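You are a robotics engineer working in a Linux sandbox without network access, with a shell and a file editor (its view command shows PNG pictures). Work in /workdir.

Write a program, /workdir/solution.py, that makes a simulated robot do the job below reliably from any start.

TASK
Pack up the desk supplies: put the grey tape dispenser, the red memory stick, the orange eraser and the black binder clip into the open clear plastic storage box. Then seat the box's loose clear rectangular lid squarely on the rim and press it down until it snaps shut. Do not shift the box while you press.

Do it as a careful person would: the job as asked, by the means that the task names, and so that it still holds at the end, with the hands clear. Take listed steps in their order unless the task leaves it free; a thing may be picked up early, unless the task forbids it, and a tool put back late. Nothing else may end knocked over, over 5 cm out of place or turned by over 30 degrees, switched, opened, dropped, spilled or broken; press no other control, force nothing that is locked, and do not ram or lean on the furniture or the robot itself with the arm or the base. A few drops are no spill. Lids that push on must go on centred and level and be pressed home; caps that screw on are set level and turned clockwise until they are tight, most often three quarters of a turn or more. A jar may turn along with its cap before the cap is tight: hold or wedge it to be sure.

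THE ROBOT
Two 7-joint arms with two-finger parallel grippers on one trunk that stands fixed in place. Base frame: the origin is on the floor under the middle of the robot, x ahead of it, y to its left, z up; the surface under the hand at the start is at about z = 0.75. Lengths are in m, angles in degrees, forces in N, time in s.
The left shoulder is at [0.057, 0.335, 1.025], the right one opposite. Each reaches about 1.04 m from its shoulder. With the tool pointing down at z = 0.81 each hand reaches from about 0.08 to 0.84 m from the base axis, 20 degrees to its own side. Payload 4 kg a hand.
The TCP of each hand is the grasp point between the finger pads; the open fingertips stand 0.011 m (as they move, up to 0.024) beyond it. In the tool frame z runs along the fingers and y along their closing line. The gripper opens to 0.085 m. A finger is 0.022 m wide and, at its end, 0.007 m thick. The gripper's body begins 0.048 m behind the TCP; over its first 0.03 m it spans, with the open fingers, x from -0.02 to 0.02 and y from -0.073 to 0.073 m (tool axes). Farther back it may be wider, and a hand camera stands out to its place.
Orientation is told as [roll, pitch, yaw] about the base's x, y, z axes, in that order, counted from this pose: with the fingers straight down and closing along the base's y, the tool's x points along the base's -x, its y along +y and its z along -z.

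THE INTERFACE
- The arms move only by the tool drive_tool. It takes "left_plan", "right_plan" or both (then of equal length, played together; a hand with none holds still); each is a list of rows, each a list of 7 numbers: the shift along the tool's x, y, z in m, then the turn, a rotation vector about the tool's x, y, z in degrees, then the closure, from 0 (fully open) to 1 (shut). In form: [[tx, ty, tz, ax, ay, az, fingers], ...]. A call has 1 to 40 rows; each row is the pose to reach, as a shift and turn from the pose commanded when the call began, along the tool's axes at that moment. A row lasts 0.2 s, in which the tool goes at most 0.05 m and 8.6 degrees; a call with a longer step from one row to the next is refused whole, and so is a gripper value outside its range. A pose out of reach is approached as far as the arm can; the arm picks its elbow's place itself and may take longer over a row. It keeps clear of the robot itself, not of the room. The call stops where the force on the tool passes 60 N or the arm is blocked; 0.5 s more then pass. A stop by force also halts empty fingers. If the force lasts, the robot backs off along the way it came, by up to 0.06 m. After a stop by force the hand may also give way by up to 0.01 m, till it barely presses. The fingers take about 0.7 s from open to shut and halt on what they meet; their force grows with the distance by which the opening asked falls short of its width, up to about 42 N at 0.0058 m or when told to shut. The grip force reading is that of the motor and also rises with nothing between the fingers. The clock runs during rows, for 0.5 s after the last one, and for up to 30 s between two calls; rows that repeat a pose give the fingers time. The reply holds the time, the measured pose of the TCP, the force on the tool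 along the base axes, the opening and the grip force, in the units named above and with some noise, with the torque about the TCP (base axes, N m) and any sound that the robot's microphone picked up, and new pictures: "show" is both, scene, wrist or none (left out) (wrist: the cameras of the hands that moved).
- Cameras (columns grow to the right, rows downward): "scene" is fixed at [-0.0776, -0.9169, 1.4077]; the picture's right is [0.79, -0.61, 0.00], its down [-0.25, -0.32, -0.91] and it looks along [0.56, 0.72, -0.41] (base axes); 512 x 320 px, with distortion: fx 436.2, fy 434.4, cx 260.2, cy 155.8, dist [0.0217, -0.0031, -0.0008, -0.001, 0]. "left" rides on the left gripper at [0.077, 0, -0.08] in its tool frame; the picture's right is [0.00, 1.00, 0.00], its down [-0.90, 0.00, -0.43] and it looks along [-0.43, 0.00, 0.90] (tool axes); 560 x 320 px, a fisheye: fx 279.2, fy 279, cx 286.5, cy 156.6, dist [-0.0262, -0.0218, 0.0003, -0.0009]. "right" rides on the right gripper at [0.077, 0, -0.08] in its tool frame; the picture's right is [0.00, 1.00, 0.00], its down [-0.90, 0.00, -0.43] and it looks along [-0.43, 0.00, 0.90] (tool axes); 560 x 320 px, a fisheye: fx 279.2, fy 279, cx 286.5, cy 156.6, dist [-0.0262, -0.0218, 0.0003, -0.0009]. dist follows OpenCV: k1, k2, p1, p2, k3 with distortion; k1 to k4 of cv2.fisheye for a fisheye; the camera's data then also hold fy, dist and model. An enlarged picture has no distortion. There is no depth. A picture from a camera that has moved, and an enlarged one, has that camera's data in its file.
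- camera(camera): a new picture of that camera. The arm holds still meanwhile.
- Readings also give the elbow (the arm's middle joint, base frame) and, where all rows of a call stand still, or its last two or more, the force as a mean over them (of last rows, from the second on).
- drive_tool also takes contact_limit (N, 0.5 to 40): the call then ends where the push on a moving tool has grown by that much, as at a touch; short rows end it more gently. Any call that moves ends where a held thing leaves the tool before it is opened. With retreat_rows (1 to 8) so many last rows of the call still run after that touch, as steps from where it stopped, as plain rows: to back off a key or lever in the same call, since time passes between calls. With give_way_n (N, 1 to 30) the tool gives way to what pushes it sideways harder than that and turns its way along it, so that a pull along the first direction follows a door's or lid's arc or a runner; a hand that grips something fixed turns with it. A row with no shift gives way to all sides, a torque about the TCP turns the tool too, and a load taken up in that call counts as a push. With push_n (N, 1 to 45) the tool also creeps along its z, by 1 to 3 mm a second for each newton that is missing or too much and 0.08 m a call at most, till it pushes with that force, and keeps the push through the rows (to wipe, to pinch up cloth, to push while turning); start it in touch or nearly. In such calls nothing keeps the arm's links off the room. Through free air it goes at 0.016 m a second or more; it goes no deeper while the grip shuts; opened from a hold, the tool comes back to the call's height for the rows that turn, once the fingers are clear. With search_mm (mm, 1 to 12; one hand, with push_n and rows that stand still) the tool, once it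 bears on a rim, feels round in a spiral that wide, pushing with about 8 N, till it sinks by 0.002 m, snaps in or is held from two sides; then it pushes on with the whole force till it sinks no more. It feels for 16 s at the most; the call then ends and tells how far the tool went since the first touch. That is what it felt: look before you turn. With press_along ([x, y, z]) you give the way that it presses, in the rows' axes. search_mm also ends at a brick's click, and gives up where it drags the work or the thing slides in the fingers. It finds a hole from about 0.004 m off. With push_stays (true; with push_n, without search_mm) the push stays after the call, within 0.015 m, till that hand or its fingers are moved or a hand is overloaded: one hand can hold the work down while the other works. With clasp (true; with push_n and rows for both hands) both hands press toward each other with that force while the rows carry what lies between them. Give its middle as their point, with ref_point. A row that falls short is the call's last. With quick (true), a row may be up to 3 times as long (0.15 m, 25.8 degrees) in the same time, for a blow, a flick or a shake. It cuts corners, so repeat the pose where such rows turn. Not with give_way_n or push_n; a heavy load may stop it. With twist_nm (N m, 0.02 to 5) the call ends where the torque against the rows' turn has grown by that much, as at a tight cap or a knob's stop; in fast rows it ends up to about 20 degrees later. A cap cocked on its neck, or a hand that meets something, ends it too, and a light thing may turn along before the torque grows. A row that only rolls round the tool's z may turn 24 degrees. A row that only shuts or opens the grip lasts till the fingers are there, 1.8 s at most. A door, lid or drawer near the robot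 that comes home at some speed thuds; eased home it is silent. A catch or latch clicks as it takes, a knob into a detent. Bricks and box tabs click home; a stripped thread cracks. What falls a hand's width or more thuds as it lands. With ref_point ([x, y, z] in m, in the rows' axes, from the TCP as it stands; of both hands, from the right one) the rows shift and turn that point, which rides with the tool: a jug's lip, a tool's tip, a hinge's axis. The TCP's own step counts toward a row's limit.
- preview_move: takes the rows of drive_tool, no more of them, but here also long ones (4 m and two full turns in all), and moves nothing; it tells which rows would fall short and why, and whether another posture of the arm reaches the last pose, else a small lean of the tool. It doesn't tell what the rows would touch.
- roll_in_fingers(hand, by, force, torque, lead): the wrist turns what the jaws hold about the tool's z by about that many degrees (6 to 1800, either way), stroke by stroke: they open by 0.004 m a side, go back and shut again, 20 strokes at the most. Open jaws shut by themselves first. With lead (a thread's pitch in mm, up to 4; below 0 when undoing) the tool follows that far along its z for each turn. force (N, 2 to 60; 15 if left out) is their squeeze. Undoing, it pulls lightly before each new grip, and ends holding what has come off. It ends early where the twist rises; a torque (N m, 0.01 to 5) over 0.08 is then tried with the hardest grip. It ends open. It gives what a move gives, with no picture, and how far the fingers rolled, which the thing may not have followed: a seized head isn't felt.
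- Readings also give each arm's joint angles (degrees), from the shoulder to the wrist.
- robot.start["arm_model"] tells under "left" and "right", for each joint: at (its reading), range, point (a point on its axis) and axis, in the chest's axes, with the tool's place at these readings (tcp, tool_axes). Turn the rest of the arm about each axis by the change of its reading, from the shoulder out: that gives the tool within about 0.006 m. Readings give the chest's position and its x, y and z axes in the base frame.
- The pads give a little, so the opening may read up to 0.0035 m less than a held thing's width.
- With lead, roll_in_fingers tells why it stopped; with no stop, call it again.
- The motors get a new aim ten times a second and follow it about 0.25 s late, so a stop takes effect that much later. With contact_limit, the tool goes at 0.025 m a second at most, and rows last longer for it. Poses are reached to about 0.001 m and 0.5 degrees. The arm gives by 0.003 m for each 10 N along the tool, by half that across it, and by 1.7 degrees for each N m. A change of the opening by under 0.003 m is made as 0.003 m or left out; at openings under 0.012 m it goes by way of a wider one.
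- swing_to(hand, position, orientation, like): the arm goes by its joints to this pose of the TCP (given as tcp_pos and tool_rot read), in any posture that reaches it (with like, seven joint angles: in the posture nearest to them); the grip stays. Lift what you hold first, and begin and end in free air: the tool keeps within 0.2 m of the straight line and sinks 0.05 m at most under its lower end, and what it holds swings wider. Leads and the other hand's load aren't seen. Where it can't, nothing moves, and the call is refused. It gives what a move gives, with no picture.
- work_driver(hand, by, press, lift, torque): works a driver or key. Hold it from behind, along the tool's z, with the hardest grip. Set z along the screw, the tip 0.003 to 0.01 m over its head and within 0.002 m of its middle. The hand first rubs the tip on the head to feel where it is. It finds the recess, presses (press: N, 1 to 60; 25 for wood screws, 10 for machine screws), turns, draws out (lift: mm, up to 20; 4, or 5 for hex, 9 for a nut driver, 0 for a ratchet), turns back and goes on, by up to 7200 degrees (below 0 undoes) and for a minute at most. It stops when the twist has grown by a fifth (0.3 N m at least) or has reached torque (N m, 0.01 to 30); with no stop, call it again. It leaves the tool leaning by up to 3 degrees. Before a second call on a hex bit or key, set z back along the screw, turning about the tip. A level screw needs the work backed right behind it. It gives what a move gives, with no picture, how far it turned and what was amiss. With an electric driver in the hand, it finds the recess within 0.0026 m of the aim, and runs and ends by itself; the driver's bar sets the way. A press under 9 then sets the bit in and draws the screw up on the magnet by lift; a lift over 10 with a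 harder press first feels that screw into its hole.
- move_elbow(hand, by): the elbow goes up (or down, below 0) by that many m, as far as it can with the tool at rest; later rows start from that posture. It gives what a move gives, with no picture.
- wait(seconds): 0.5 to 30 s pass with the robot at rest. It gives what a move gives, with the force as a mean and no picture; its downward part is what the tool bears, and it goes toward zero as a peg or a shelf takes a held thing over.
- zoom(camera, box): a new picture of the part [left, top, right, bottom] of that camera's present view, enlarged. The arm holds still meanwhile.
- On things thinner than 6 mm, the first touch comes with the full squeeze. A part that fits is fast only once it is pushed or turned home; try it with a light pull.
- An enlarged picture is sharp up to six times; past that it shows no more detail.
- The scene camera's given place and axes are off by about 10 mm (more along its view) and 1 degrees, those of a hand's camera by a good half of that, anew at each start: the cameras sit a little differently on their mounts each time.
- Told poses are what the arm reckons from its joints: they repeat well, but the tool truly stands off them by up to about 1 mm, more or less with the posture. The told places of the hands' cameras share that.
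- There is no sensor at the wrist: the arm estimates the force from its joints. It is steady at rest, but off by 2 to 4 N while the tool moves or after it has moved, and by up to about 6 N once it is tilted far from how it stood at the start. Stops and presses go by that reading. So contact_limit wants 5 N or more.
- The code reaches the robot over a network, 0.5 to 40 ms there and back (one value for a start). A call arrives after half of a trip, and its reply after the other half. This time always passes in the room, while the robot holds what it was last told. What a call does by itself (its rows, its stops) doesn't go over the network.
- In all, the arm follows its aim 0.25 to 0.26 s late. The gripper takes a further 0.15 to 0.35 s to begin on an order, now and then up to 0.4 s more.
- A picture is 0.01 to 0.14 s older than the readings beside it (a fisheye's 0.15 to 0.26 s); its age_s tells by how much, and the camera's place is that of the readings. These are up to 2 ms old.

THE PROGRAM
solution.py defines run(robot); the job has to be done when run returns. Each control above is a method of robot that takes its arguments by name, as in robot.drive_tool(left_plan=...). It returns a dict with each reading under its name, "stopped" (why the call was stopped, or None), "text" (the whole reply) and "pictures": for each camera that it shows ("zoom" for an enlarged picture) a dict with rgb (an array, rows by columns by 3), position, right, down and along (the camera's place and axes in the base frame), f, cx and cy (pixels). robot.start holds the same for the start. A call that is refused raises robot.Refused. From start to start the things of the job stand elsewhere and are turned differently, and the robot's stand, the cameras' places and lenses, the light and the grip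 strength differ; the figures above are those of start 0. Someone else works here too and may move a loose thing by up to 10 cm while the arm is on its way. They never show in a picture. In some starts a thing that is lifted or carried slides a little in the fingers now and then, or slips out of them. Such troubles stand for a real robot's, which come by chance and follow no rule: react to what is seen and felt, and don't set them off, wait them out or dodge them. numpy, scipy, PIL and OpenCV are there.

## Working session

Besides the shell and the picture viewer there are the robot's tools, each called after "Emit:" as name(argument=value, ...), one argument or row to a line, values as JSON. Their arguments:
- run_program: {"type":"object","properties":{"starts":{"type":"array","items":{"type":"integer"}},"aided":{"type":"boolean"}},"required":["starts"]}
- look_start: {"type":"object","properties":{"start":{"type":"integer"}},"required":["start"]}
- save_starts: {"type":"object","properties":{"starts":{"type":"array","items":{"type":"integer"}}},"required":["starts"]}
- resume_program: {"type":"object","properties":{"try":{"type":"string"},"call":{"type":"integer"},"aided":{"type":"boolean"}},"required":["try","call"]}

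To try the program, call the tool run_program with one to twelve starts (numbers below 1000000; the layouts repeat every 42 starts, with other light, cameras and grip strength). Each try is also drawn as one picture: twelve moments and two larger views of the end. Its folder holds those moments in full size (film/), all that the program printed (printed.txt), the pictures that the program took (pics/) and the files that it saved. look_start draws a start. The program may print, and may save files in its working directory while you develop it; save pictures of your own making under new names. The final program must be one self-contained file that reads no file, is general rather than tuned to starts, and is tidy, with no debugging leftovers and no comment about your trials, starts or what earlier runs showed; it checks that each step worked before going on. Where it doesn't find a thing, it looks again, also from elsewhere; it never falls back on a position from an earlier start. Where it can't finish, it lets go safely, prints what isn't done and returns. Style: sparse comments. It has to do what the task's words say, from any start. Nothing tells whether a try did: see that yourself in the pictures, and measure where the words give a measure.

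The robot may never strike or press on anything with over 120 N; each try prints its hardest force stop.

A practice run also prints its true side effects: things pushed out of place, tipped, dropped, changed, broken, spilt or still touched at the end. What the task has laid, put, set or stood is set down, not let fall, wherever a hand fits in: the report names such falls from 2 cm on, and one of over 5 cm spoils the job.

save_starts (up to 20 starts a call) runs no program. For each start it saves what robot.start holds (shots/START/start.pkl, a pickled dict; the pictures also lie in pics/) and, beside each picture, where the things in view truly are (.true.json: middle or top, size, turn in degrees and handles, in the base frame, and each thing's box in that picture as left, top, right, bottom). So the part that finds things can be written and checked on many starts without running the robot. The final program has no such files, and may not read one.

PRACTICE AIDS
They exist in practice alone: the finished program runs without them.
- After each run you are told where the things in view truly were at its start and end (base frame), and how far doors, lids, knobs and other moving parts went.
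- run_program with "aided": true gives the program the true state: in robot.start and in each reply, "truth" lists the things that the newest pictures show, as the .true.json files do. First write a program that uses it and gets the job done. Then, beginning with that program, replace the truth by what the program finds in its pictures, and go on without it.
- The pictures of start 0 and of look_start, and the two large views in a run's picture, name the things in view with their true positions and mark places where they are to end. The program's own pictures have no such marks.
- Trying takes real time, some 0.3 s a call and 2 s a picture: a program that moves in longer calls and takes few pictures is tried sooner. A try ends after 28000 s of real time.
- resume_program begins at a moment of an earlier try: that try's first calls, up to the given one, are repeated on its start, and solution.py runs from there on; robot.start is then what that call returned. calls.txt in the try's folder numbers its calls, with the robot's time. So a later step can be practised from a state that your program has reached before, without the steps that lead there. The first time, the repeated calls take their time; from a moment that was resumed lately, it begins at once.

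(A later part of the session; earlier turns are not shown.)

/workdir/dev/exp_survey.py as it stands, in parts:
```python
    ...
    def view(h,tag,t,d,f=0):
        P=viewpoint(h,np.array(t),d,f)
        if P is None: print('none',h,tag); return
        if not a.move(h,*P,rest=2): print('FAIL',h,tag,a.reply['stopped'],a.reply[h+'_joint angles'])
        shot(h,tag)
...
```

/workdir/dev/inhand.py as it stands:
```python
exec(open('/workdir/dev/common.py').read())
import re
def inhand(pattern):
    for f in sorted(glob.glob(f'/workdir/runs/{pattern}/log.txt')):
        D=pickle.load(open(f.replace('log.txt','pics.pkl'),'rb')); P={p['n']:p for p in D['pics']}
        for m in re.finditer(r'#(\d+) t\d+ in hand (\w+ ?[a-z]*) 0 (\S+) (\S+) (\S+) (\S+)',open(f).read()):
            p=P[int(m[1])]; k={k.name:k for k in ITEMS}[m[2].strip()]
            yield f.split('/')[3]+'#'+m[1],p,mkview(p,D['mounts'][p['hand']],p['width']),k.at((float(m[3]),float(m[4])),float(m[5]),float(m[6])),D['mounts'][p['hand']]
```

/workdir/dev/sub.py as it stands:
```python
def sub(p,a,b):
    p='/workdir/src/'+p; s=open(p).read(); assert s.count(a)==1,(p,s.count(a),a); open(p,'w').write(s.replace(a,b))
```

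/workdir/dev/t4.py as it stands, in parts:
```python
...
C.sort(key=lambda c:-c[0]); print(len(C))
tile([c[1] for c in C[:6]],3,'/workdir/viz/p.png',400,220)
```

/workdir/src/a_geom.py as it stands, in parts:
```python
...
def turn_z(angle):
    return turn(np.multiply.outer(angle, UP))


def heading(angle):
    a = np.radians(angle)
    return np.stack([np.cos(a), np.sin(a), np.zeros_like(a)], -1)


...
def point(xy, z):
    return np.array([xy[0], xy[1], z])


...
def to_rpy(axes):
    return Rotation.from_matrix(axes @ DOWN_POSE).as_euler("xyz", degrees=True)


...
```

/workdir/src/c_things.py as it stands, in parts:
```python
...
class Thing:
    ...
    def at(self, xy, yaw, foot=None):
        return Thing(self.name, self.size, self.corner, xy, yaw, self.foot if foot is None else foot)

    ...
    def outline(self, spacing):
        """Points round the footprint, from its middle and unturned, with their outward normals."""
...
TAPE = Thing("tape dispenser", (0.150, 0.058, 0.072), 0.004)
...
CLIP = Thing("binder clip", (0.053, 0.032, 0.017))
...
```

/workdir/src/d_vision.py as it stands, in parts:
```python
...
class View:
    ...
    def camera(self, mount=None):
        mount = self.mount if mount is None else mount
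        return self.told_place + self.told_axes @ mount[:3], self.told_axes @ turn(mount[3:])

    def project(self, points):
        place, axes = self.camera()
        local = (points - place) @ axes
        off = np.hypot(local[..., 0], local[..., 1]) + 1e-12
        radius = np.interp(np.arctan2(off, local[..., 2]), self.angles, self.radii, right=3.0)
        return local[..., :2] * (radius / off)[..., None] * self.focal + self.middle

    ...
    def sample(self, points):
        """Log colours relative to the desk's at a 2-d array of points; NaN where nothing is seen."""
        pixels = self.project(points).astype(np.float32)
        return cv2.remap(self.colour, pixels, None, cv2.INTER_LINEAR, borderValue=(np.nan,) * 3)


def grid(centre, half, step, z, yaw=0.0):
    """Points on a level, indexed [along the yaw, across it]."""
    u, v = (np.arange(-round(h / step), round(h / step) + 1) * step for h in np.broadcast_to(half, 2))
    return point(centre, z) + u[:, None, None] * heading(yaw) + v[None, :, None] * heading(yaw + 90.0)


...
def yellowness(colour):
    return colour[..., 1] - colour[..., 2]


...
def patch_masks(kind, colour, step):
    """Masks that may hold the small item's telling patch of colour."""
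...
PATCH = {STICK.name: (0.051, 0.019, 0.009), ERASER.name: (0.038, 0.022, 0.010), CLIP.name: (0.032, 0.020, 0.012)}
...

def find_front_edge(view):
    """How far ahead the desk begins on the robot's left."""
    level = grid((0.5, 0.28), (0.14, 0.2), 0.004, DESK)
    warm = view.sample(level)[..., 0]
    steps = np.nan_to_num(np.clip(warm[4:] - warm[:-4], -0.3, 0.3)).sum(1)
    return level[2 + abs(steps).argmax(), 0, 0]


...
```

```bash
cd /workdir; cat src/g_site.py src/i_close.py src/z_run.py; cat dev/debug.py dev/common.py
```

```text
# ---------------------------------------------------------------- getting about and finding things

SURVEY = {"left": ((0.56, 0.25), (0.76, 0.25)), "right": ((0.56, -0.25), (0.76, -0.15))}
SURVEY_SHIFTS = np.array([(0.0, 0.0), (0.03, 0.1), (-0.03, -0.1)])
SURVEY_RANGE = (0.27, 0.3)
SURVEY_HEIGHT = 0.46
ITEMS = (TAPE, STICK, ERASER, CLIP)
EMPTY = np.zeros((0, 3))


class Stuck(Exception):
    """The job can't be taken further."""


def nearer_hand(xy):
    return "left" if xy[1] > 0.02 else "right"


def apart(one, other):
    """How far an outline point moves between two poses of a thing."""
    return np.linalg.norm(one.xy - other.xy) + np.radians(abs(wrap(one.yaw - other.yaw, 180))) * one.size[0] / 2


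def sightings(views, kind):
    found = [sighting for view in views for sighting in find_item(view, kind, view.camera()[0], (0.3, 0.42), 0.002)]
    distinct = []
    for item, _ in sorted(found, key=lambda sighting: sighting[1]):
        if all(np.linalg.norm(item.xy - other.xy) > 0.06 for other in distinct):
            distinct.append(item)
    return distinct


def has_moved(view, thing):
    """Whether the view shows enough of where the box or lid should be, and it isn't there."""
    points, normals = (part @ turn_z(thing.yaw).T for part in thing.outline(0.007))
    points += point(thing.xy, thing.top)
    far_side = ((view.camera()[0] - points) * normals).sum(1) < -0.005
    seen = np.isfinite(view.sample(points[:, None] + np.linspace(-0.012, 0.012, 5)[:, None] * normals[:, None])).all((1, 2))
    in_view = (seen & (far_side | (thing.name == LID.name))).mean()
    found, quality = fit_outline([view], thing)
    note('moved?', found, in_view, quality, apart(found, thing))
    return in_view > 0.3 and (quality < 0.4 * in_view or apart(found, thing) > 0.008)


def best_outline(views, shape, centre, half):
    fits = [fit_outline([view], search_outline(view, shape, centre, half)) for view in views]
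    return max(fits, key=lambda fit: fit[1])[0]


class Site:
    """The robot at the desk, and what it knows of the things there."""

    def __init__(self, robot):
        self.robot, self.arms = robot, Arms(robot)
        self.mounts = {hand: np.zeros(6) for hand in HANDS}
        self.load = {hand: EMPTY for hand in HANDS}
        self.items, self.clutter, self.failed = {}, [], []
        self.box = self.lid = self.front_edge = None

    def bulk(self, hand):
        return np.vstack([hand_points(self.arms.width(hand))[::3], self.load[hand]])

    def travel(self, hand, place, axes, may_unwind=True):
        """Goes through the free air; an empty hand that gets stuck tries once more from its resting posture."""
        arms = self.arms
        arrived = arms.play({hand: route(hand, arms.aim[hand], (place, axes), self.bulk(hand), self.clutter)}, rest=2)
        arms.aim[hand] = arms.pose(hand)
        if arrived or not may_unwind or len(self.load[hand]):
            return arrived
        arms.move(hand, arms.aim[hand][0] + 0.07 * UP)
        return self.unwind(hand) and self.travel(hand, place, axes, False)

    def unwind(self, hand):
        return self.arms.swing(hand, *self.viewpoint(hand, RESTING_SPOT[hand], SURVEY_HEIGHT))

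    def viewpoint(self, hand, target, distance, facing=0.0):
        return viewpoint(hand, target, distance, facing, self.bulk(hand), self.clutter)

    def park(self, hand):
        place, axes = self.viewpoint(hand, RESTING_SPOT[hand], SURVEY_HEIGHT)
        if np.linalg.norm(self.arms.aim[hand][0] - place) > 0.02:
            self.travel(hand, place, axes)

    def make_way(self, hand):
        self.park(HANDS[hand == "left"])

    def snap(self, hand):
        place, axes = self.arms.pose(hand)
        hidden = [part @ axes.T + place for part in hand_parts(self.arms.width(hand)) + [self.load[hand]]]
        return View(self.robot.camera(camera=hand)["pictures"][hand], self.mounts[hand], hidden)

    def look(self, hand, target, distance, facing=0.0):
        self.make_way(hand)
        self.arms.closure[hand] = 0.0
        self.travel(hand, *self.viewpoint(hand, target, distance, facing))
        return self.snap(hand)

    def survey(self, hand, shift):
        return [self.look(hand, point(shift + spot, DESK), SURVEY_HEIGHT) for spot in SURVEY[hand]]

    def calibrate(self, hand, thing, survey):
        """Finds how the hand's camera sits on its mount by looking at one outline from several sides."""
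        views = [self.look(hand, point(thing.xy, thing.top), distance, facing)
                 for distance, facing in ((0.29, -60), (0.35, 0), (0.29, 60), (0.23, 0))]
        thing, _ = fit_outline(views + survey, thing, calibrate=True)
        thing, quality = fit_outline(views, thing)
        note('calibrated', hand, thing, quality, views[0].mount * (1000, 1000, 1000, 1, 1, 1))
        if quality < 0.5:
            return None
        self.mounts[hand] = views[0].mount
        survey[:] = [View(view.picture, view.mount, view.hidden) for view in survey]
        return thing

    def get_bearings(self):
        for hand in HANDS:
            self.unwind(hand)
        for shift in SURVEY_SHIFTS:
            left = self.survey("left", shift)
            self.lid = self.calibrate("left", best_outline(left, LID, shift + (0.72, 0.25), SURVEY_RANGE), left)
            if self.lid:
                break
        else:
            raise Stuck("the lid was not found")
        self.front_edge = find_front_edge(left[0])
        for shift in SURVEY_SHIFTS:
            right = self.survey("right", shift)
            self.clutter = find_tall_clutter(right[1], self.front_edge)
            without_lid = [view.without(self.lid) for view in right]
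            self.box = self.calibrate("right", best_outline(without_lid, BOX, shift + (0.72, -0.1), SURVEY_RANGE), right)
            if self.box:
                break
        else:
            raise Stuck("the box was not found")
        for kind in ITEMS:
            found = sightings(left + right, kind)
            note('survey', len(found), *found[:1])
            if found:
                self.items[kind.name] = found[0]
        self.clutter = find_tall_clutter(right[1], self.front_edge)
        known = [self.lid, self.box, *self.items.values()]
        self.clutter.append(find_low_clutter(left[1], self.front_edge, self.lid, known))
        note('front edge', self.front_edge, site=self)

    def leads(self, kind, afield):
        """Places where the item may be; looks further afield as they run out."""
        last = self.items.get(kind.name)
        if last:
            yield last
            for facing in (40, -40):
                yield from sightings([self.look(nearer_hand(last.xy), last.centre, 0.4, facing)], kind)[:2]
        for shift, hand in product(SURVEY_SHIFTS if afield else (), HANDS):
            yield from sightings(self.survey(hand, shift), kind)[:3]

    def locate_item(self, kind, afield):
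        """The item as seen from close above, or None."""
        for item in self.leads(kind, afield):
            for facing, aside in (0, 0.0), (40, 0.0), (-40, 0.05):
                aimed = point(item.xy, item.top)
                view = self.look(nearer_hand(aimed), aimed - (aside, 0, 0), 0.25, facing)
                found = find_item(view, kind, aimed, 0.14, 0.001)
                note('close look', kind.name, *(found[0] if found else ()))
                if not found:
                    break
                item, badness = found[0]
                if badness < 0.5 and (np.linalg.norm(item.xy - aimed[:2]) < 0.03 or facing):
                    if self.in_box(item):
                        self.follow_box(view)
                    item.foot = self.level_under(item)
                    self.items[kind.name] = item
                    return item
        return None

    def locate_outline(self, hand, thing):
        """The box or lid as seen from above, near where it was last, or None."""
        for distance, facing in (0.27, 0), (0.42, 50), (0.42, -50):
            view = self.look(hand, point(thing.xy, thing.top), distance, facing)
            found, quality = fit_outline([view], thing)
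            if quality < 0.55 or apart(found, thing) > 0.012:
                found = best_outline([view], thing, thing.xy, 0.6 * distance)
                found, quality = fit_outline([self.look(hand, point(found.xy, found.top), 0.27)], found)
            note('outline', hand, found, quality)
            if quality > 0.5:
                return found
        return None

    def locate_lid(self):
        """Looks where the lid was left, then over the desk and on the box."""
        last = self.lid
        on_desk = [last.at(xy, last.yaw, DESK) for xy in (*SURVEY["left"], *SURVEY["right"])]
        for guess in last, *on_desk, last.at(self.box.xy, self.box.yaw, SEATED_FOOT):
            found = self.locate_outline(nearer_hand(guess.xy), guess)
            if found and (found.foot > DESK) == self.in_box(found):
                self.lid = found
                return
        raise Stuck("the lid was not found again")

    def in_box(self, item):
        return self.box.outside(item.centre) < 0

    def level_under(self, item):
        if self.in_box(item):
            return BOX_FLOOR
        return self.lid.top if self.lid.outside(item.centre) < 0 else DESK

    def locate_box(self):
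        box = self.locate_outline("right", self.box)
        if box is None:
            raise Stuck("the box was not found again")
        self.shift_box(box)

    def follow_box(self, view):
        box, quality = fit_outline([view], self.box)
        note('follow box', box, quality)
        if quality > 0.45:
            self.shift_box(box)
        else:
            self.locate_box()

    def shift_box(self, new):
        old = self.box
        twist = wrap(new.yaw - old.yaw, 180)
        for name, item in self.items.items():
            if self.in_box(item):
                self.items[name] = item.at(new.centre + turn_z(twist) @ (item.centre - old.centre), item.yaw + twist)
        self.box = new.at(new.xy, old.yaw + twist)


# ---------------------------------------------------------------- closing

CLASP_GAP, CLASP_SQUEEZE = 0.012, 0.0045
LONGEST_SLIDE = 0.14


def slide_lid(site, target):
    """Draws the lid over the desk under the open fingertips."""
    arms, lid = site.arms, site.lid
    shift = target.centre - lid.centre
    shift /= np.ceil(np.linalg.norm(shift) / LONGEST_SLIDE)
    _, hand, (start, *_), above, axes = best_slide(lid, shift, [site.box] + site.clutter)
    note('slide', hand, best_slide(lid, shift, [site.box] + site.clutter).margin, to_rpy(axes))
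    site.make_way(hand)
    arms.closure[hand] = 0.0
    if not site.travel(hand, above, axes) or has_moved(site.snap(hand), lid):
        return
    arms.move(hand, start + 0.012 * UP, axes, step=0.02, contact_limit=GUARD)
    arms.move(hand, start - 0.005 * UP, step=0.002, contact_limit=6)
    touch = arms.pose(hand)[0]
    note('touch', touch - start, arms.force(hand))
    if abs(touch[2] - start[2]) < 0.004:
        arms.move(hand, touch - 0.002 * UP, step=0.002)
        arms.move(hand, touch - 0.002 * UP + shift, step=0.015)
        site.lid = lid.at(lid.xy + (arms.pose(hand)[0] - touch)[:2], lid.yaw)
    arms.move(hand, point(arms.pose(hand)[0], above[2]))


class Clasp:
    """The lid between the sides of both hands' shut fingers; it is too wide for one gripper."""

    def __init__(self, site, style, leans):
        self.site, self.arms, self.style, self.leans = site, site.arms, style, leans
        self.trail = [site.lid]

    @property
    def lid(self):
        return self.trail[-1]

    def poses(self, lid, gap=-CLASP_SQUEEZE):
        return {hand: clasp_poses(hand, lid, self.style, self.leans[hand], gap) for hand in HANDS}

    @staticmethod
    def raised(lid):
        return lid.at(lid.xy, lid.yaw, CARRIED_FOOT)

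    def holds(self):
        span = np.linalg.norm(self.arms.pose("left")[0] - self.arms.pose("right")[0])
        (left, _), (right, _) = self.poses(self.lid).values()
        note('clasp', span - np.linalg.norm(left - right), self.arms.force('left'), self.arms.force('right'), self.lid)
        return span - np.linalg.norm(left - right) > 0.7 * CLASP_SQUEEZE

    def take(self):
        site, arms, lid = self.site, self.arms, self.lid
        site.make_way("left")
        for hand, pose in self.poses(self.raised(lid), CLASP_GAP).items():
            arms.closure[hand] = 1.0
            if not site.travel(hand, *pose):
                return False
        if lid.foot == DESK and has_moved(site.snap("left"), lid):
            return False
        if arms.move_both(self.poses(lid, CLASP_GAP), step=0.01, rest=1, contact_limit=GUARD):
            arms.move_both(self.poses(lid), step=0.003, rest=1)
            if self.holds():
                return True
        self.let_go()
        return False

    def carry(self, target, step=0.02, **options):
        start = self.lid
        twist = clasp_axis(target, self.style) - clasp_axis(start, self.style)
        shift = target.centre - start.centre
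        rows = int(1.5 * max(np.linalg.norm(shift) / step, abs(twist) / 3)) + 2
        eased = (1 - np.cos(np.linspace(0, np.pi, rows + 1)[1:])) / 2
        way = [start.at(start.xy + t * shift[:2], start.yaw + t * twist, start.foot + t * shift[2]) for t in eased]
        return self.follow(way, **options)

    def follow(self, way, **options):
        poses = [self.poses(lid) for lid in way]
        arrived = self.arms.play({hand: [pose[hand] for pose in poses] for hand in HANDS}, **options)
        gaps = [sum(np.linalg.norm(self.arms.pose(hand)[0] - pose[hand][0]) for hand in HANDS) for pose in poses]
        self.trail += way if arrived else way[:np.argmin(gaps)]
        return self.holds() and arrived

    def bring(self, target):
        return (self.carry(self.raised(self.lid)) and self.carry(self.raised(target))
                and self.carry(target.at(target.xy, target.yaw, target.foot + 0.012), 0.012, contact_limit=1.5 * GUARD)
                and self.carry(target.at(target.xy, target.yaw, target.foot - 0.001), 0.003))

    def go_back(self):
        self.arms.move_both(self.poses(self.lid), step=0.01)
        self.follow(self.trail[::-1])

    def let_go(self):
        self.arms.move_both(self.poses(self.lid, CLASP_GAP), step=0.004)
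        self.arms.move_both(self.poses(self.raised(self.lid), CLASP_GAP), step=0.02)


def move_lid(site, target, style, leans):
    """Carries the lid to the target; if the arms don't get there, it goes back to where it lay."""
    clasp, start = Clasp(site, style, leans), site.lid
    if not clasp.take():
        site.failed += clasp.poses(start).values()
        return
    if not clasp.bring(target) and np.linalg.norm(clasp.lid.centre - target.centre) > 0.015:
        site.failed += clasp.poses(target if clasp.holds() else start).values()
        if clasp.holds():
            clasp.go_back()
    clasp.let_go()
    site.lid = clasp.lid.at(clasp.lid.xy, clasp.lid.yaw, SEATED_FOOT if site.in_box(clasp.lid) else DESK)


class Presser:
    """The right hand's shut fingertips on the lid as it lies on the box."""

    HAND, FEEL, GIVE_PER_NEWTON, NO_LID = "right", 5.0, 0.001, -0.005

    def __init__(self, site):
        self.arms = site.arms
        self.sides = heading(site.box.yaw + np.arange(0.0, 360, 90))
        middle = point(site.box.xy, SEATED_FOOT + LID.size[2])
        spots = np.vstack([middle, middle + self.sides * np.array([[0.075], [0.05], [0.075], [0.05]])])
        _, _, (self.middle, *self.edges), self.above, self.axes = best_touch(self.HAND, spots, 0.0, site.clutter)

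    def press(self, spot, force=FEEL, drag=None):
        """Pushes straight down, draws the lid along if asked, and tells how far above its seat it stands there."""
        arms, hand = self.arms, self.HAND
        arms.move(hand, spot + 0.014 * UP, self.axes, step=0.02, contact_limit=GUARD)
        arms.move(hand, spot - (0.002 + self.GIVE_PER_NEWTON * force) * UP, step=0.002, contact_limit=force)
        touch = arms.pose(hand)[0]
        note('pressed', force, touch - spot, arms.force(hand), arms.snapped)
        if drag is not None:
            arms.move(hand, touch - 0.009 * UP, step=0.003)
            arms.move(hand, touch - 0.009 * UP + drag, step=0.001, rest=1)
            note('slid', arms.pose(hand)[0] - touch, arms.force(hand))
        arms.move(hand, point(arms.aim[hand][0], spot[2] + 0.016), step=0.01)
        return touch[2] - spot[2]

    def square_up(self):
        """A side that stands high rides on the rim, and drops when the lid is drawn that way. True once it lies level."""
        for _ in range(6):
            rises = np.array([self.press(edge) for edge in self.edges])
            way = (rises - np.roll(rises, 2) > 0.0016) @ self.sides
            note('square up', rises * 1000, way)
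            if rises.min() < self.NO_LID:
                break
            if self.arms.snapped or not way.any():
                return self.arms.snapped or rises.mean() < 0.003
            self.press(self.middle - 0.025 * way, drag=0.006 * way)
        return self.arms.snapped

    def push_home(self):
        return any(self.press(self.middle, force) < 0.005 and self.arms.snapped for force in (20, 38))


def press_lid(site):
    """Squares the lid on the rim and presses it home; True once it has snapped shut."""
    arms, presser = site.arms, Presser(site)
    site.make_way(presser.HAND)
    arms.closure[presser.HAND] = 1.0
    if not site.travel(presser.HAND, presser.above, presser.axes):
        return False
    rise = presser.press(presser.middle)
    if rise < presser.NO_LID:
        site.lid.foot = DESK
    shut = (arms.snapped or presser.NO_LID <= rise < 0.001) and presser.push_home()
    level = not shut and presser.NO_LID <= rise < 0.012 and presser.square_up()
    shut = shut or (level and presser.push_home())
    arms.move(presser.HAND, presser.above, presser.axes, step=0.02)
    if level and not shut:
        site.locate_lid()
        if apart(site.lid, site.box) < 0.004:
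            raise Stuck("the lid is pressed flat on the box, but no snap was heard")
    return shut


def close_box(site):
    site.arms.snapped = False
    for _ in range(14):
        if site.lid.foot == DESK:
            site.locate_box()
        site.locate_lid()
        step = plan_lid(site.lid, site.box, site.clutter, site.front_edge, site.failed)
        if step is None:
            raise Stuck("the lid can't be brought onto the box")
        target, clasp = step
        if clasp is None:
            slide_lid(site, target)
        else:
            move_lid(site, target, *clasp)
        if site.lid.foot > DESK and press_lid(site):
            return
    raise Stuck("the lid did not snap shut")


def run(robot):
    site, unpacked, shut = Site(robot), list(ITEMS), False
    try:
        site.get_bearings()
        for kind in ITEMS * 2:
            if kind in unpacked and pack(site, kind):
                unpacked.remove(kind)
                if kind is TAPE:
                    make_room(site)
        if not all(site.in_box(site.items[kind.name]) for kind in unpacked if kind.name in site.items):
            raise Stuck("the box stays open while something lies outside it")
        close_box(site)
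        shut = True
    except Stuck as trouble:
        print("Stopped:", trouble)
    for hand in HANDS:
        site.park(hand)
    undone = [f"pack the {kind.name}" for kind in unpacked] + ["close the box"] * (not shut)
    print("Not done: " + ", ".join(undone) if undone else "The box is packed and shut.")


# ================= DEV ONLY
import pickle, time, traceback
DBG = dict(truth={}, pics=[], n=0, t=0.0, last=None)
def _true(th):
    t = DBG['truth'].get('box lid' if th.name == 'lid' else th.name)
    return t and th.at(t['centre'], t['yaw'] + 90 * (th.name == CLIP.name))
def _fmt(v):
    if isinstance(v, Thing):
        s = f'<{v.name[:6]} {v.xy[0]:.3f},{v.xy[1]:.3f},{wrap(v.yaw):.0f}'
        t = _true(v)
        if t: s += f' err {(v.xy[0]-t.xy[0])*1e3:.1f},{(v.xy[1]-t.xy[1])*1e3:.1f},{wrap(v.yaw-t.yaw,180 if v.size[0]>0.2 else 360):.1f}'
        return s + '>'
    if isinstance(v, (float, np.floating)): return f'{v:.4g}' if abs(v) > 1 else f'{v:.4f}'
    if isinstance(v, np.ndarray): return '[' + ' '.join(f'{x:.3g}' for x in v.ravel()) + ']'
    if isinstance(v, tuple): return '(' + ' '.join(map(_fmt, v)) + ')'
    return str(v)
LOG = []
def note(*a, site=None):
    LOG.append(f"#{DBG['n']} t{DBG['t']:.0f} " + ' '.join(map(_fmt, a)))
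    if site: DBG['site'] = site
class Proxy:
    def __init__(s, r): s.r = r; s.start = r.start; s.seen(r.start, 'start', {})
    def seen(s, rep, name, k):
        for t in rep.get('truth') or []:
            o = DBG['truth'].get(t['name'])
            if o and t['name'] in ('storage box', 'box lid', *[i.name for i in ITEMS]):
                d = np.subtract(t['centre'], o['centre'])
                if np.linalg.norm(d) > 0.0025 or abs(wrap(t['yaw'] - o['yaw'])) > 2:
                    note('   TRUE', t['name'], t['centre'], t['yaw'], 'tilt', t.get('tilt'), t.get('foot_top_z'))
            DBG['truth'][t['name']] = t
        if 'left_tcp_pos' in rep: DBG['last'] = rep; DBG['t'] = rep['t']
        odd = [l for l in rep.get('text', '').split('\n') if l and not l.startswith(('t:', 'left_', 'right_', 'chest', 'left joints', 'right joints'))]
        if odd and name not in ('camera', 'start'):
            note('   SAYS', name, ' | '.join(odd)[:260], *[(h[0], np.array(rep[h + '_tcp_pos']), np.array(rep[h + '_ft_force']), np.round(rep[h + '_joint angles'])) for h in HANDS if h + '_plan' in k])
        for h in HANDS:
            if h + '_plan' in k and rep[h + '_joint angles'][5] < 0: note('   WRIST', h, np.round(rep[h + '_joint angles']))
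        if name == 'camera':
            h = k['camera']; r = DBG['last']
            DBG['pics'].append(dict(n=DBG['n'], hand=h, pic=rep['pictures'][h], pose=(np.array(r[h + '_tcp_pos']), from_rpy(r[h + '_tool_rot'])), width=r[h + '_width'], truth=dict(DBG['truth'])))
    def __getattr__(s, name):
        f = getattr(s.r, name)
        if name == 'Refused': return f
        def call(**k):
            DBG['n'] += 1
            rep = f(**k); s.seen(rep, name, k); return rep
        return call
_run = run
def run(robot):
    t0 = time.process_time()
    try: _run(Proxy(robot))
    except Exception: LOG.append(traceback.format_exc()); print(LOG[-1][-600:])
    for n in ('box lid', 'storage box'):
        t = DBG['truth'].get(n)
        if t: LOG.append(f"#999 t0 FINAL {n} {t['centre']} {t['yaw']} {t.get('tilt')} {t.get('foot_top_z')}")
    open('log.txt', 'w').write('\n'.join(LOG) + '\n')
    s = DBG.get('site')
    pickle.dump(dict(pics=DBG['pics'], mounts=s and s.mounts, front_edge=s and s.front_edge), open('pics.pkl', 'wb'))
    print('calls', DBG['n'], 'pics', len(DBG['pics']), 'cpu', round(time.process_time() - t0))
import sys,time,os; sys.path.insert(0,'/workdir/dev')
exec(''.join(open('/workdir/src/'+f).read() for f in sorted(os.listdir('/workdir/src')) if f.endswith('.py')))
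def note(*a,**k): pass
from data import surveys
from tile import tile
def mkview(v,mount=np.zeros(6),w=0.085):
    p,R=v['pose']; return View(v['pic'],mount,[q@R.T+p for q in hand_parts(w)])
def true(v,k):
    t=v['truth']['box lid' if k is LID else k.name]; return k.at(t['centre'],t['yaw']+(90 if k is CLIP else 0))
def err(a,b): return np.round(np.append((a.xy-b.xy)*1000,wrap(a.yaw-b.yaw,180)),1)
import glob,pickle
def allpics(pattern='*'):
    "yields (label, record, mount)"
    for f in sorted(glob.glob(f'/workdir/runs/{pattern}/pics.pkl')):
        D=pickle.load(open(f,'rb'))
        if not D['mounts'] or not D['pics'] or not D['pics'][0]['truth']: continue
        for p in D['pics']: yield f"{f.split('/')[3]}#{p['n']}",p,D['mounts'][p['hand']]
def oldpics():
    M=pickle.load(open('/workdir/dev/mounts.pkl','rb'))
    for s,V in surveys().items():
        for i,v in enumerate(V): v['width']=0.085; yield f'old{s}#{i}',v,M[s,v['hand']]
def pic(label):
    r,n=label.split('#')
    for l,p,m in (oldpics() if r.startswith('old') else allpics(r)):
        if l==label: return p,mkview(p,m,p['width'])
```

```bash
cd /workdir; cat dev/tile.py; cat > dev/ih1.py <<'E'
exec(open('/workdir/dev/inhand.py').read())
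from PIL import Image
ims=[]
for l,p,v,it,m in inhand('04[3-9]*'):
    if it.name!=TAPE.name: continue
    place,axes=p['pose']
    side=np.sign((v.camera()[0]-it.centre)@heading(it.yaw))
    xs=np.arange(-0.1,0.1001,0.004)
    im=np.array(p['pic']['rgb']).copy()
    for x in xs:
        q=v.project((point(it.xy,it.foot+0.058)+x*heading(it.yaw))[None])[0]
        cv2.circle(im,(int(q[0]),int(q[1])),1,(255,0,0) if abs(abs(x)-0.06)<0.001 else (0,255,0),-1)
    cv2.putText(im,f"{l} s{side:.0f} w{p['width']:.3f}",(5,310),0,0.5,(255,0,0),1)
    ims.append(im)
    print(l,side,np.round(p['width'],3),np.round(to_rpy(axes)))
n=len(ims); cols=3
while len(ims)%cols: ims.append(np.zeros_like(ims[0]))
Image.fromarray(np.vstack([np.hstack(ims[i:i+cols]) for i in range(0,len(ims),cols)])).save('viz/p.png')
E
OMP_NUM_THREADS=1 python dev/ih1.py; ls runs | tail -12
```

```text
import sys,cv2,numpy as np
def tile(fs,cols,out,w=560,h=None):
    ims=[]
    for f in fs:
        im=cv2.imread(f) if isinstance(f,str) else f
        hh=h or 320
        s=min(w/im.shape[1],hh/im.shape[0]); im=cv2.resize(im,None,fx=s,fy=s,interpolation=cv2.INTER_CUBIC if s>=1 else cv2.INTER_AREA)
        c=np.zeros((hh,w,3),np.uint8); c[:im.shape[0],:im.shape[1]]=im[:hh,:w]
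        if isinstance(f,str): cv2.putText(c,f.split('/')[-1][:-4],(3,15),0,.5,(0,255,255),1)
        ims.append(c)
    while len(ims)%cols: ims.append(np.zeros_like(ims[0]))
    cv2.imwrite(out,np.vstack([np.hstack(ims[i:i+cols]) for i in range(0,len(ims),cols)]))
if __name__=='__main__':
    tile(sys.argv[5:],int(sys.argv[2]),sys.argv[1],int(sys.argv[3]),int(sys.argv[4]))
043_start103#35 1.0 0.058 [  -0.   -2. -161.]
043_start103#49 -1.0 0.02 [ -4.  20. 130.]
043_start32#35 1.0 0.058 [   0.   -2. -145.]
043_start32#48 1.0 0.019 [ -0.   7. -99.]
043_start41#35 -1.0 0.058 [ -1.  18. 171.]
043_start41#48 -1.0 0.019 [   0.   18. -138.]
043_start72#35 -1.0 0.058 [ -1.   4. 118.]
043_start72#48 -1.0 0.019 [  -1.    1. -175.]
043_start92#35 -1.0 0.059 [   4.   -3. -161.]
043_start99#35 -1.0 0.058 [ -0.  12. 145.]
043_start99#48 -1.0 0.02 [   7.   23. -109.]
041_start41
042_start30
042_start32
042_start41
043_start103
043_start32
043_start41
043_start72
043_start92
043_start99
044_start92
045_start92
```

View /workdir/viz/p.png

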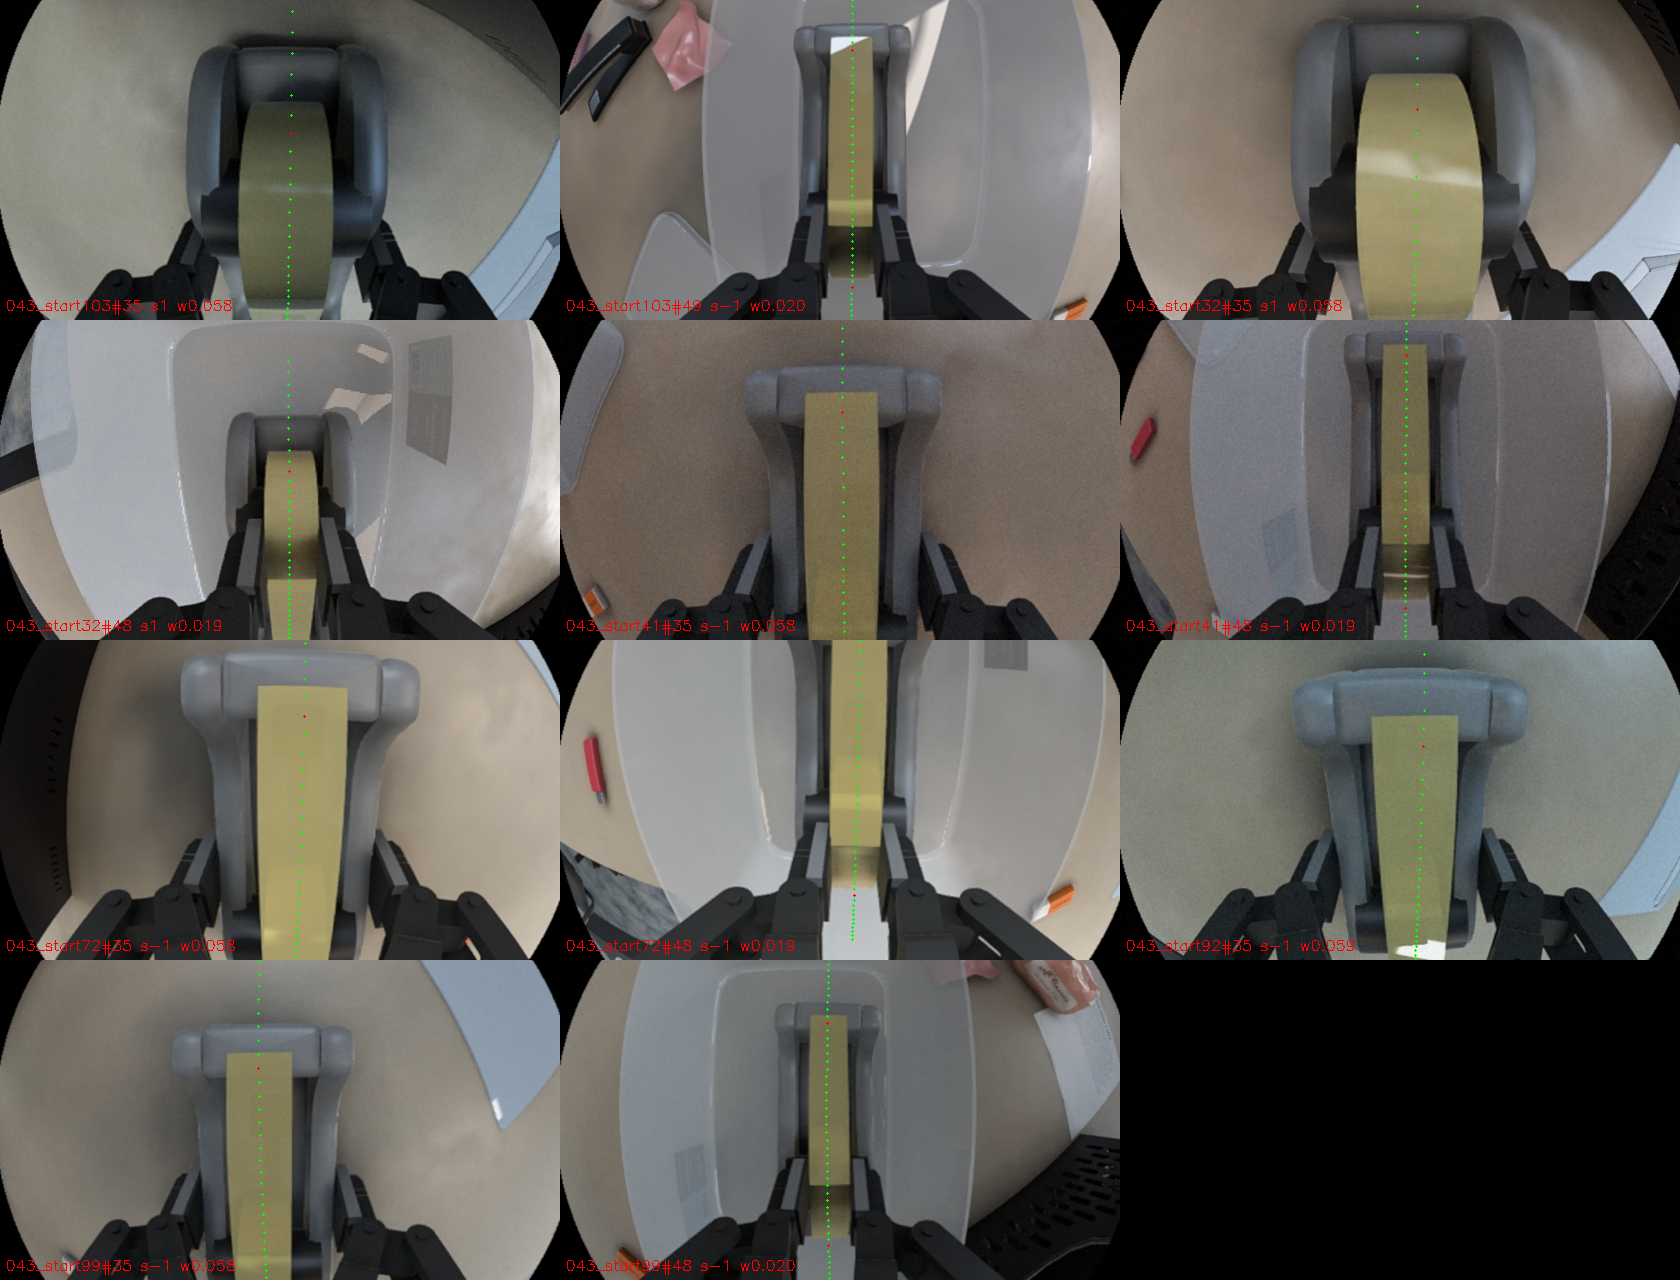

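```bash
cd /workdir; cat > dev/ih2.py <<'E'
exec(open('/workdir/dev/inhand.py').read())
np.set_printoptions(linewidth=220,precision=2,suppress=True)
for l,p,v,it,m in inhand('04[3-9]*'):
    if it.name!=TAPE.name or p['width']<0.04: continue
    side=np.sign((v.camera()[0]-it.centre)@heading(it.yaw))
    g=grid(it.xy+side*0.06*heading(it.yaw)[:2],(0.028,0.02),0.004,it.foot+0.058,it.yaw+90*(1-side))
    c=v.sample(g); y=yellowness(c)
    print(l,side); print(' mid ',y[:,4:7].mean(1)); print(' side',y[:,[0,-1]].mean(1))
E
OMP_NUM_THREADS=1 python dev/ih2.py
```

```text
043_start103#35 1.0
 mid  [ 0.19  0.19  0.2   0.2   0.12  0.2   0.18  0.19  0.14 -0.16 -0.11 -0.15 -0.03 -0.04   nan]
 side [  nan   nan   nan   nan -0.19 -0.18 -0.18 -0.13 -0.1  -0.09 -0.05 -0.03 -0.   -0.     nan]
043_start32#35 1.0
 mid  [ 0.17  0.16  0.17  0.16  0.02  0.1   0.19  0.18  0.17 -0.17 -0.17 -0.12   nan   nan   nan]
 side [  nan   nan   nan -0.18 -0.19 -0.19 -0.19 -0.16 -0.1  -0.09 -0.09 -0.08   nan   nan   nan]
043_start41#35 -1.0
 mid  [ 0.2   0.21  0.23  0.17  0.19  0.18  0.18  0.18  0.2  -0.2  -0.19 -0.07 -0.06 -0.04   nan]
 side [-0.19 -0.19 -0.15 -0.12 -0.07 -0.07 -0.11 -0.14 -0.19 -0.19 -0.19 -0.09 -0.06 -0.07   nan]
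043_start72#35 -1.0
 mid  [ 0.04  0.04  0.03  0.03  0.03  0.04  0.04  0.04  0.01 -0.36 -0.38 -0.28   nan   nan   nan]
 side [  nan -0.3  -0.3  -0.31 -0.31 -0.29 -0.31 -0.33 -0.36 -0.37 -0.37 -0.25   nan   nan   nan]
043_start92#35 -1.0
 mid  [ 0.25  0.24  0.24  0.24  0.22  0.23  0.22  0.22  0.22 -0.17 -0.18 -0.19 -0.1    nan   nan]
 side [  nan   nan   nan -0.1  -0.1  -0.11 -0.08 -0.1  -0.17 -0.18 -0.19 -0.15 -0.06 -0.07   nan]
043_start99#35 -1.0
 mid  [ 0.25  0.24  0.24  0.25  0.25  0.24  0.22  0.23  0.24 -0.15 -0.16 -0.08 -0.07 -0.07 -0.07]
 side [  nan -0.11 -0.1  -0.1  -0.09 -0.12 -0.11 -0.13 -0.16 -0.16 -0.16 -0.06 -0.05 -0.05 -0.05]
```

```bash
cd /workdir; cat > dev/ih1.py <<'E'
exec(open('/workdir/dev/inhand.py').read())
from PIL import Image
ims=[]
for l,p,v,it,m in inhand('043*'):
    if it.name==TAPE.name: continue
    place,axes=p['pose']
    im=np.array(p['pic']['rgb']).copy()
    ring=it.outline(0.004)[0]@turn_z(it.yaw).T+point(it.xy,it.top)
    for q in v.project(ring):
        cv2.circle(im,(int(q[0]),int(q[1])),1,(0,255,0),-1)
    im=np.where(np.isnan(v.colour),(im*0.5+np.array([0,0,100])).astype(np.uint8),im)[60:,150:430]
    im=np.ascontiguousarray(im)
    cv2.putText(im,f"{l} w{p['width']:.3f}",(5,15),0,0.5,(255,0,0),1)
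    ims.append(im)
n=len(ims); cols=6
while len(ims)%cols: ims.append(np.zeros_like(ims[0]))
Image.fromarray(np.vstack([np.hstack(ims[i:i+cols]) for i in range(0,len(ims),cols)])).save('viz/p.png')
E
OMP_NUM_THREADS=1 python dev/ih1.py
```

```text
(no output)
```

View /workdir/viz/p.png

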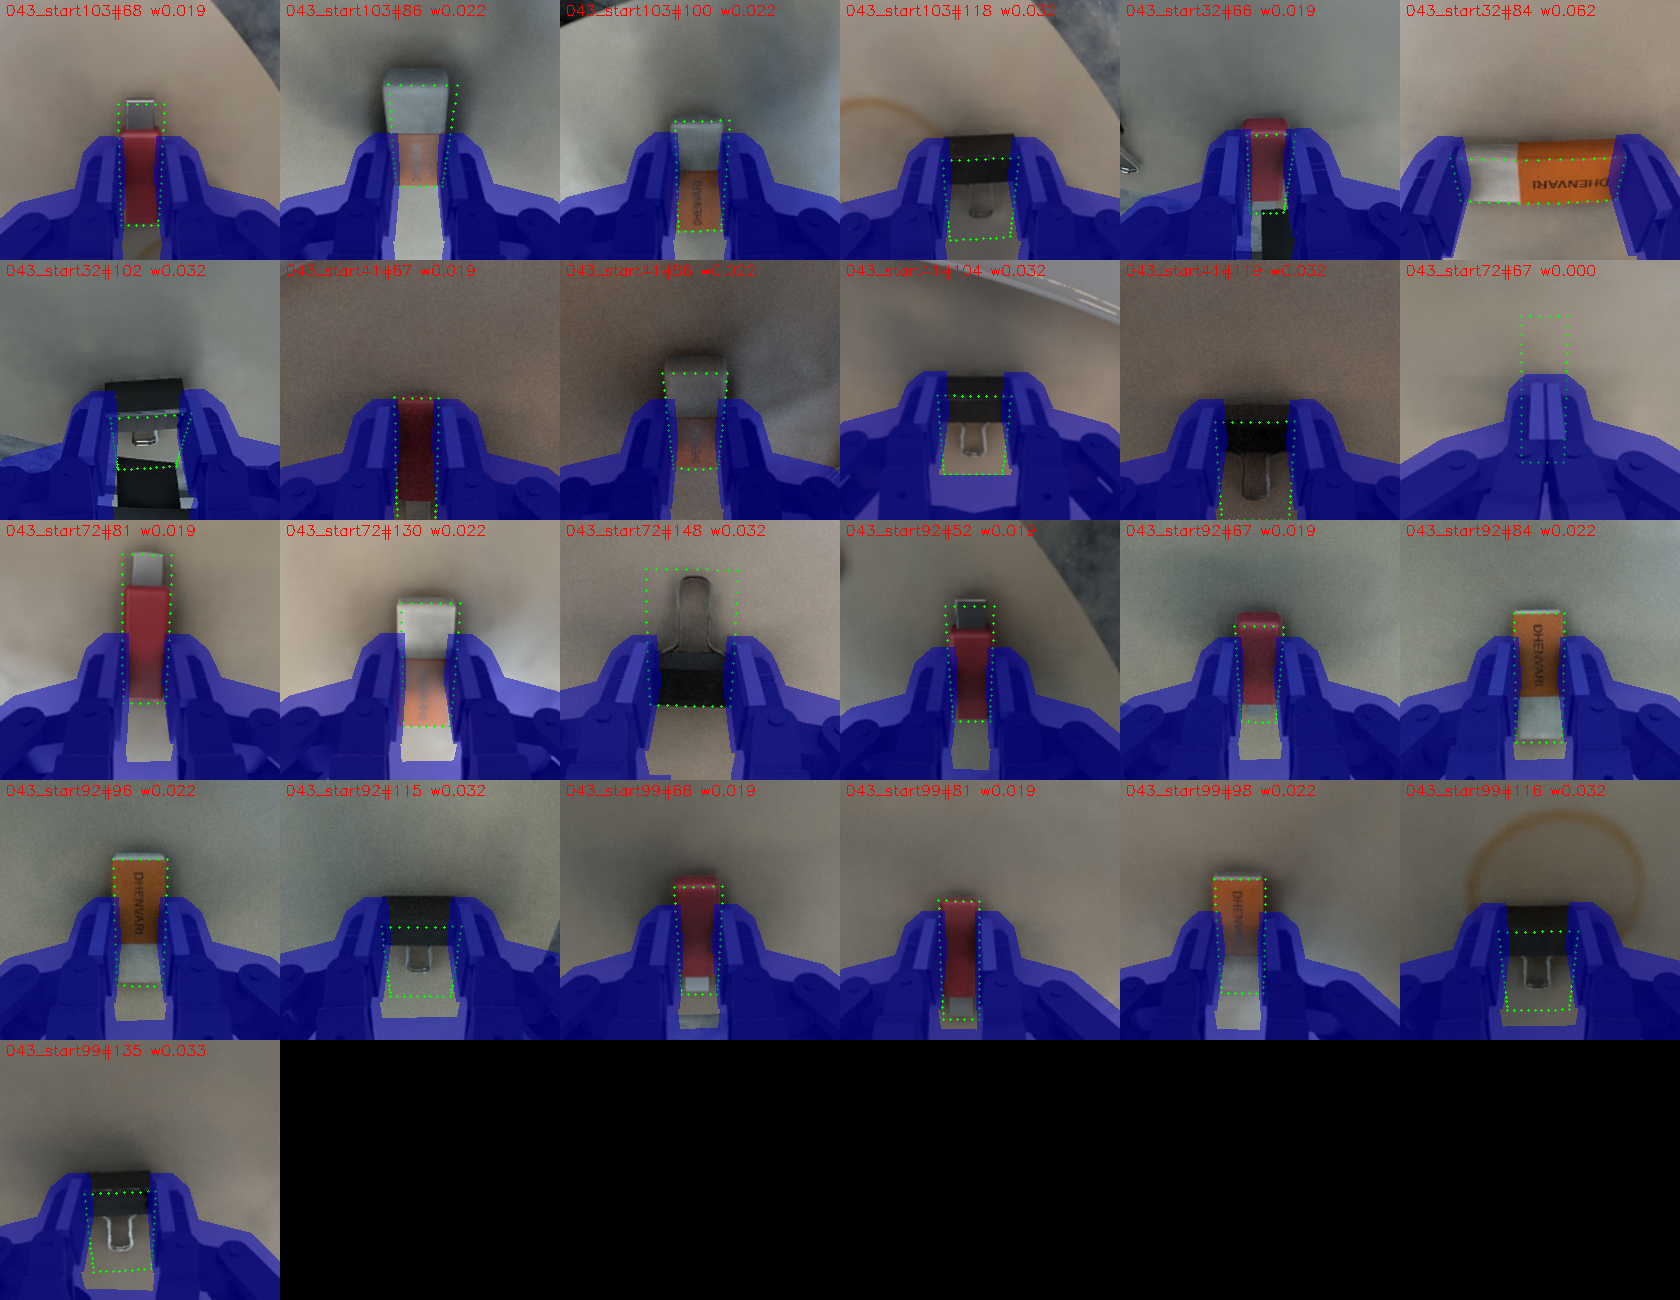

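```bash
cd /workdir; cat > /tmp/e1.py <<'E'
from sub import sub
sub('d_vision.py','''def find_front_edge(view):''','''def lies_as_seen(view, item):
    """From close by: whether the item's patch, or the nearer end of the dispenser's strip, is in its place."""
    if item.name == TAPE.name:
        outward = item.yaw + 180 * ((view.camera()[0] - item.centre) @ heading(item.yaw) < 0)
        end = grid(item.centre + 0.066 * heading(outward), (0.014, 0.002), 0.002, item.foot + 0.058, outward)
        yellow = yellowness(view.sample(end)).mean(1)
        return (yellow[:-3] - yellow[3:] > 0.22).any()
    length, width, height = PATCH[item.name]
    behind = (item.size[0] - (width if item.name == CLIP.name else length)) / 2
    level = grid(item.centre - behind * heading(item.yaw), 0.05, 0.001, item.foot + height, item.yaw)
    return any(mask[46:55, 47:54].mean() > 0.3 for mask in patch_masks(item, view.sample(level), 0.001))


def find_front_edge(view):''')
E
PYTHONPATH=dev python /tmp/e1.py
cat > dev/ih3.py <<'E'
exec(open('/workdir/dev/inhand.py').read())
for l,p,v,it,m in inhand(sys.argv[1]):
    if it.name==TAPE.name and p['width']<0.04: continue
    print(f"{l:22s}{it.name:16s}{p['width']:.3f}",''.join('X' if lies_as_seen(v,it.at(it.xy+d*0.005*heading(it.yaw)[:2],it.yaw)) else ('|' if d==0 else '.') for d in range(-14,15)))
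E
OMP_NUM_THREADS=1 python dev/ih3.py '043*'
```

```text
043_start103#35       tape dispenser  0.058 ............XXXXX............
043_start103#68       memory stick    0.019 .........XXXXXXXXXXXX........
043_start103#86       eraser          0.022 ..............|..............
043_start103#100      eraser          0.022 ..........XXXXXXXXX..........
043_start103#118      binder clip     0.032 ..........XXXXXX.............
043_start32#35        tape dispenser  0.058 ............XXXXX............
043_start32#66        memory stick    0.019 ........XXXXXXXXXXXXX........
043_start32#84        eraser          0.062 ...........XXXXXXXX..........
043_start32#102       binder clip     0.032 .........XXXXX|...X....XXXXXX
043_start41#35        tape dispenser  0.058 ............XXXXX............
043_start41#67        memory stick    0.019 .........XXXXXXXXXXX.........
043_start41#86        eraser          0.022 ..............|..............
043_start41#104       binder clip     0.032 ...........XXXXXX............
043_start41#119       binder clip     0.032 ...........XXXXXXXXXX........
043_start72#35        tape dispenser  0.058 ............XXXXX............
043_start72#67        memory stick    0.000 ..............|..............
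043_start72#81        memory stick    0.019 .........XXXXXXXXXXX.........
043_start72#130       eraser          0.022 ..............|..............
043_start72#148       binder clip     0.032 ...........XXXXXXX....X......
043_start92#35        tape dispenser  0.059 ...........XXXXXX............
043_start92#52        memory stick    0.019 .........XXXXXXXXXXXX........
043_start92#67        memory stick    0.019 ........XXXXXXXXXXXX.........
043_start92#84        eraser          0.022 ..........XXXXXXXXX..........
043_start92#96        eraser          0.022 ..........XXXXXXXXX..........
043_start92#115       binder clip     0.032 ..........XXXXXX..X..........
043_start99#35        tape dispenser  0.058 ............XXXXXX...........
043_start99#66        memory stick    0.019 ........XXXXXXXXXXXX.........
043_start99#81        memory stick    0.019 .........XXXXXXXXXXX.........
043_start99#98        eraser          0.022 ..........XXXXXX.............
043_start99#116       binder clip     0.032 ..........XXXXXXXXXXX........
043_start99#135       binder clip     0.033 ..........XXXXXXXXXX.........
```

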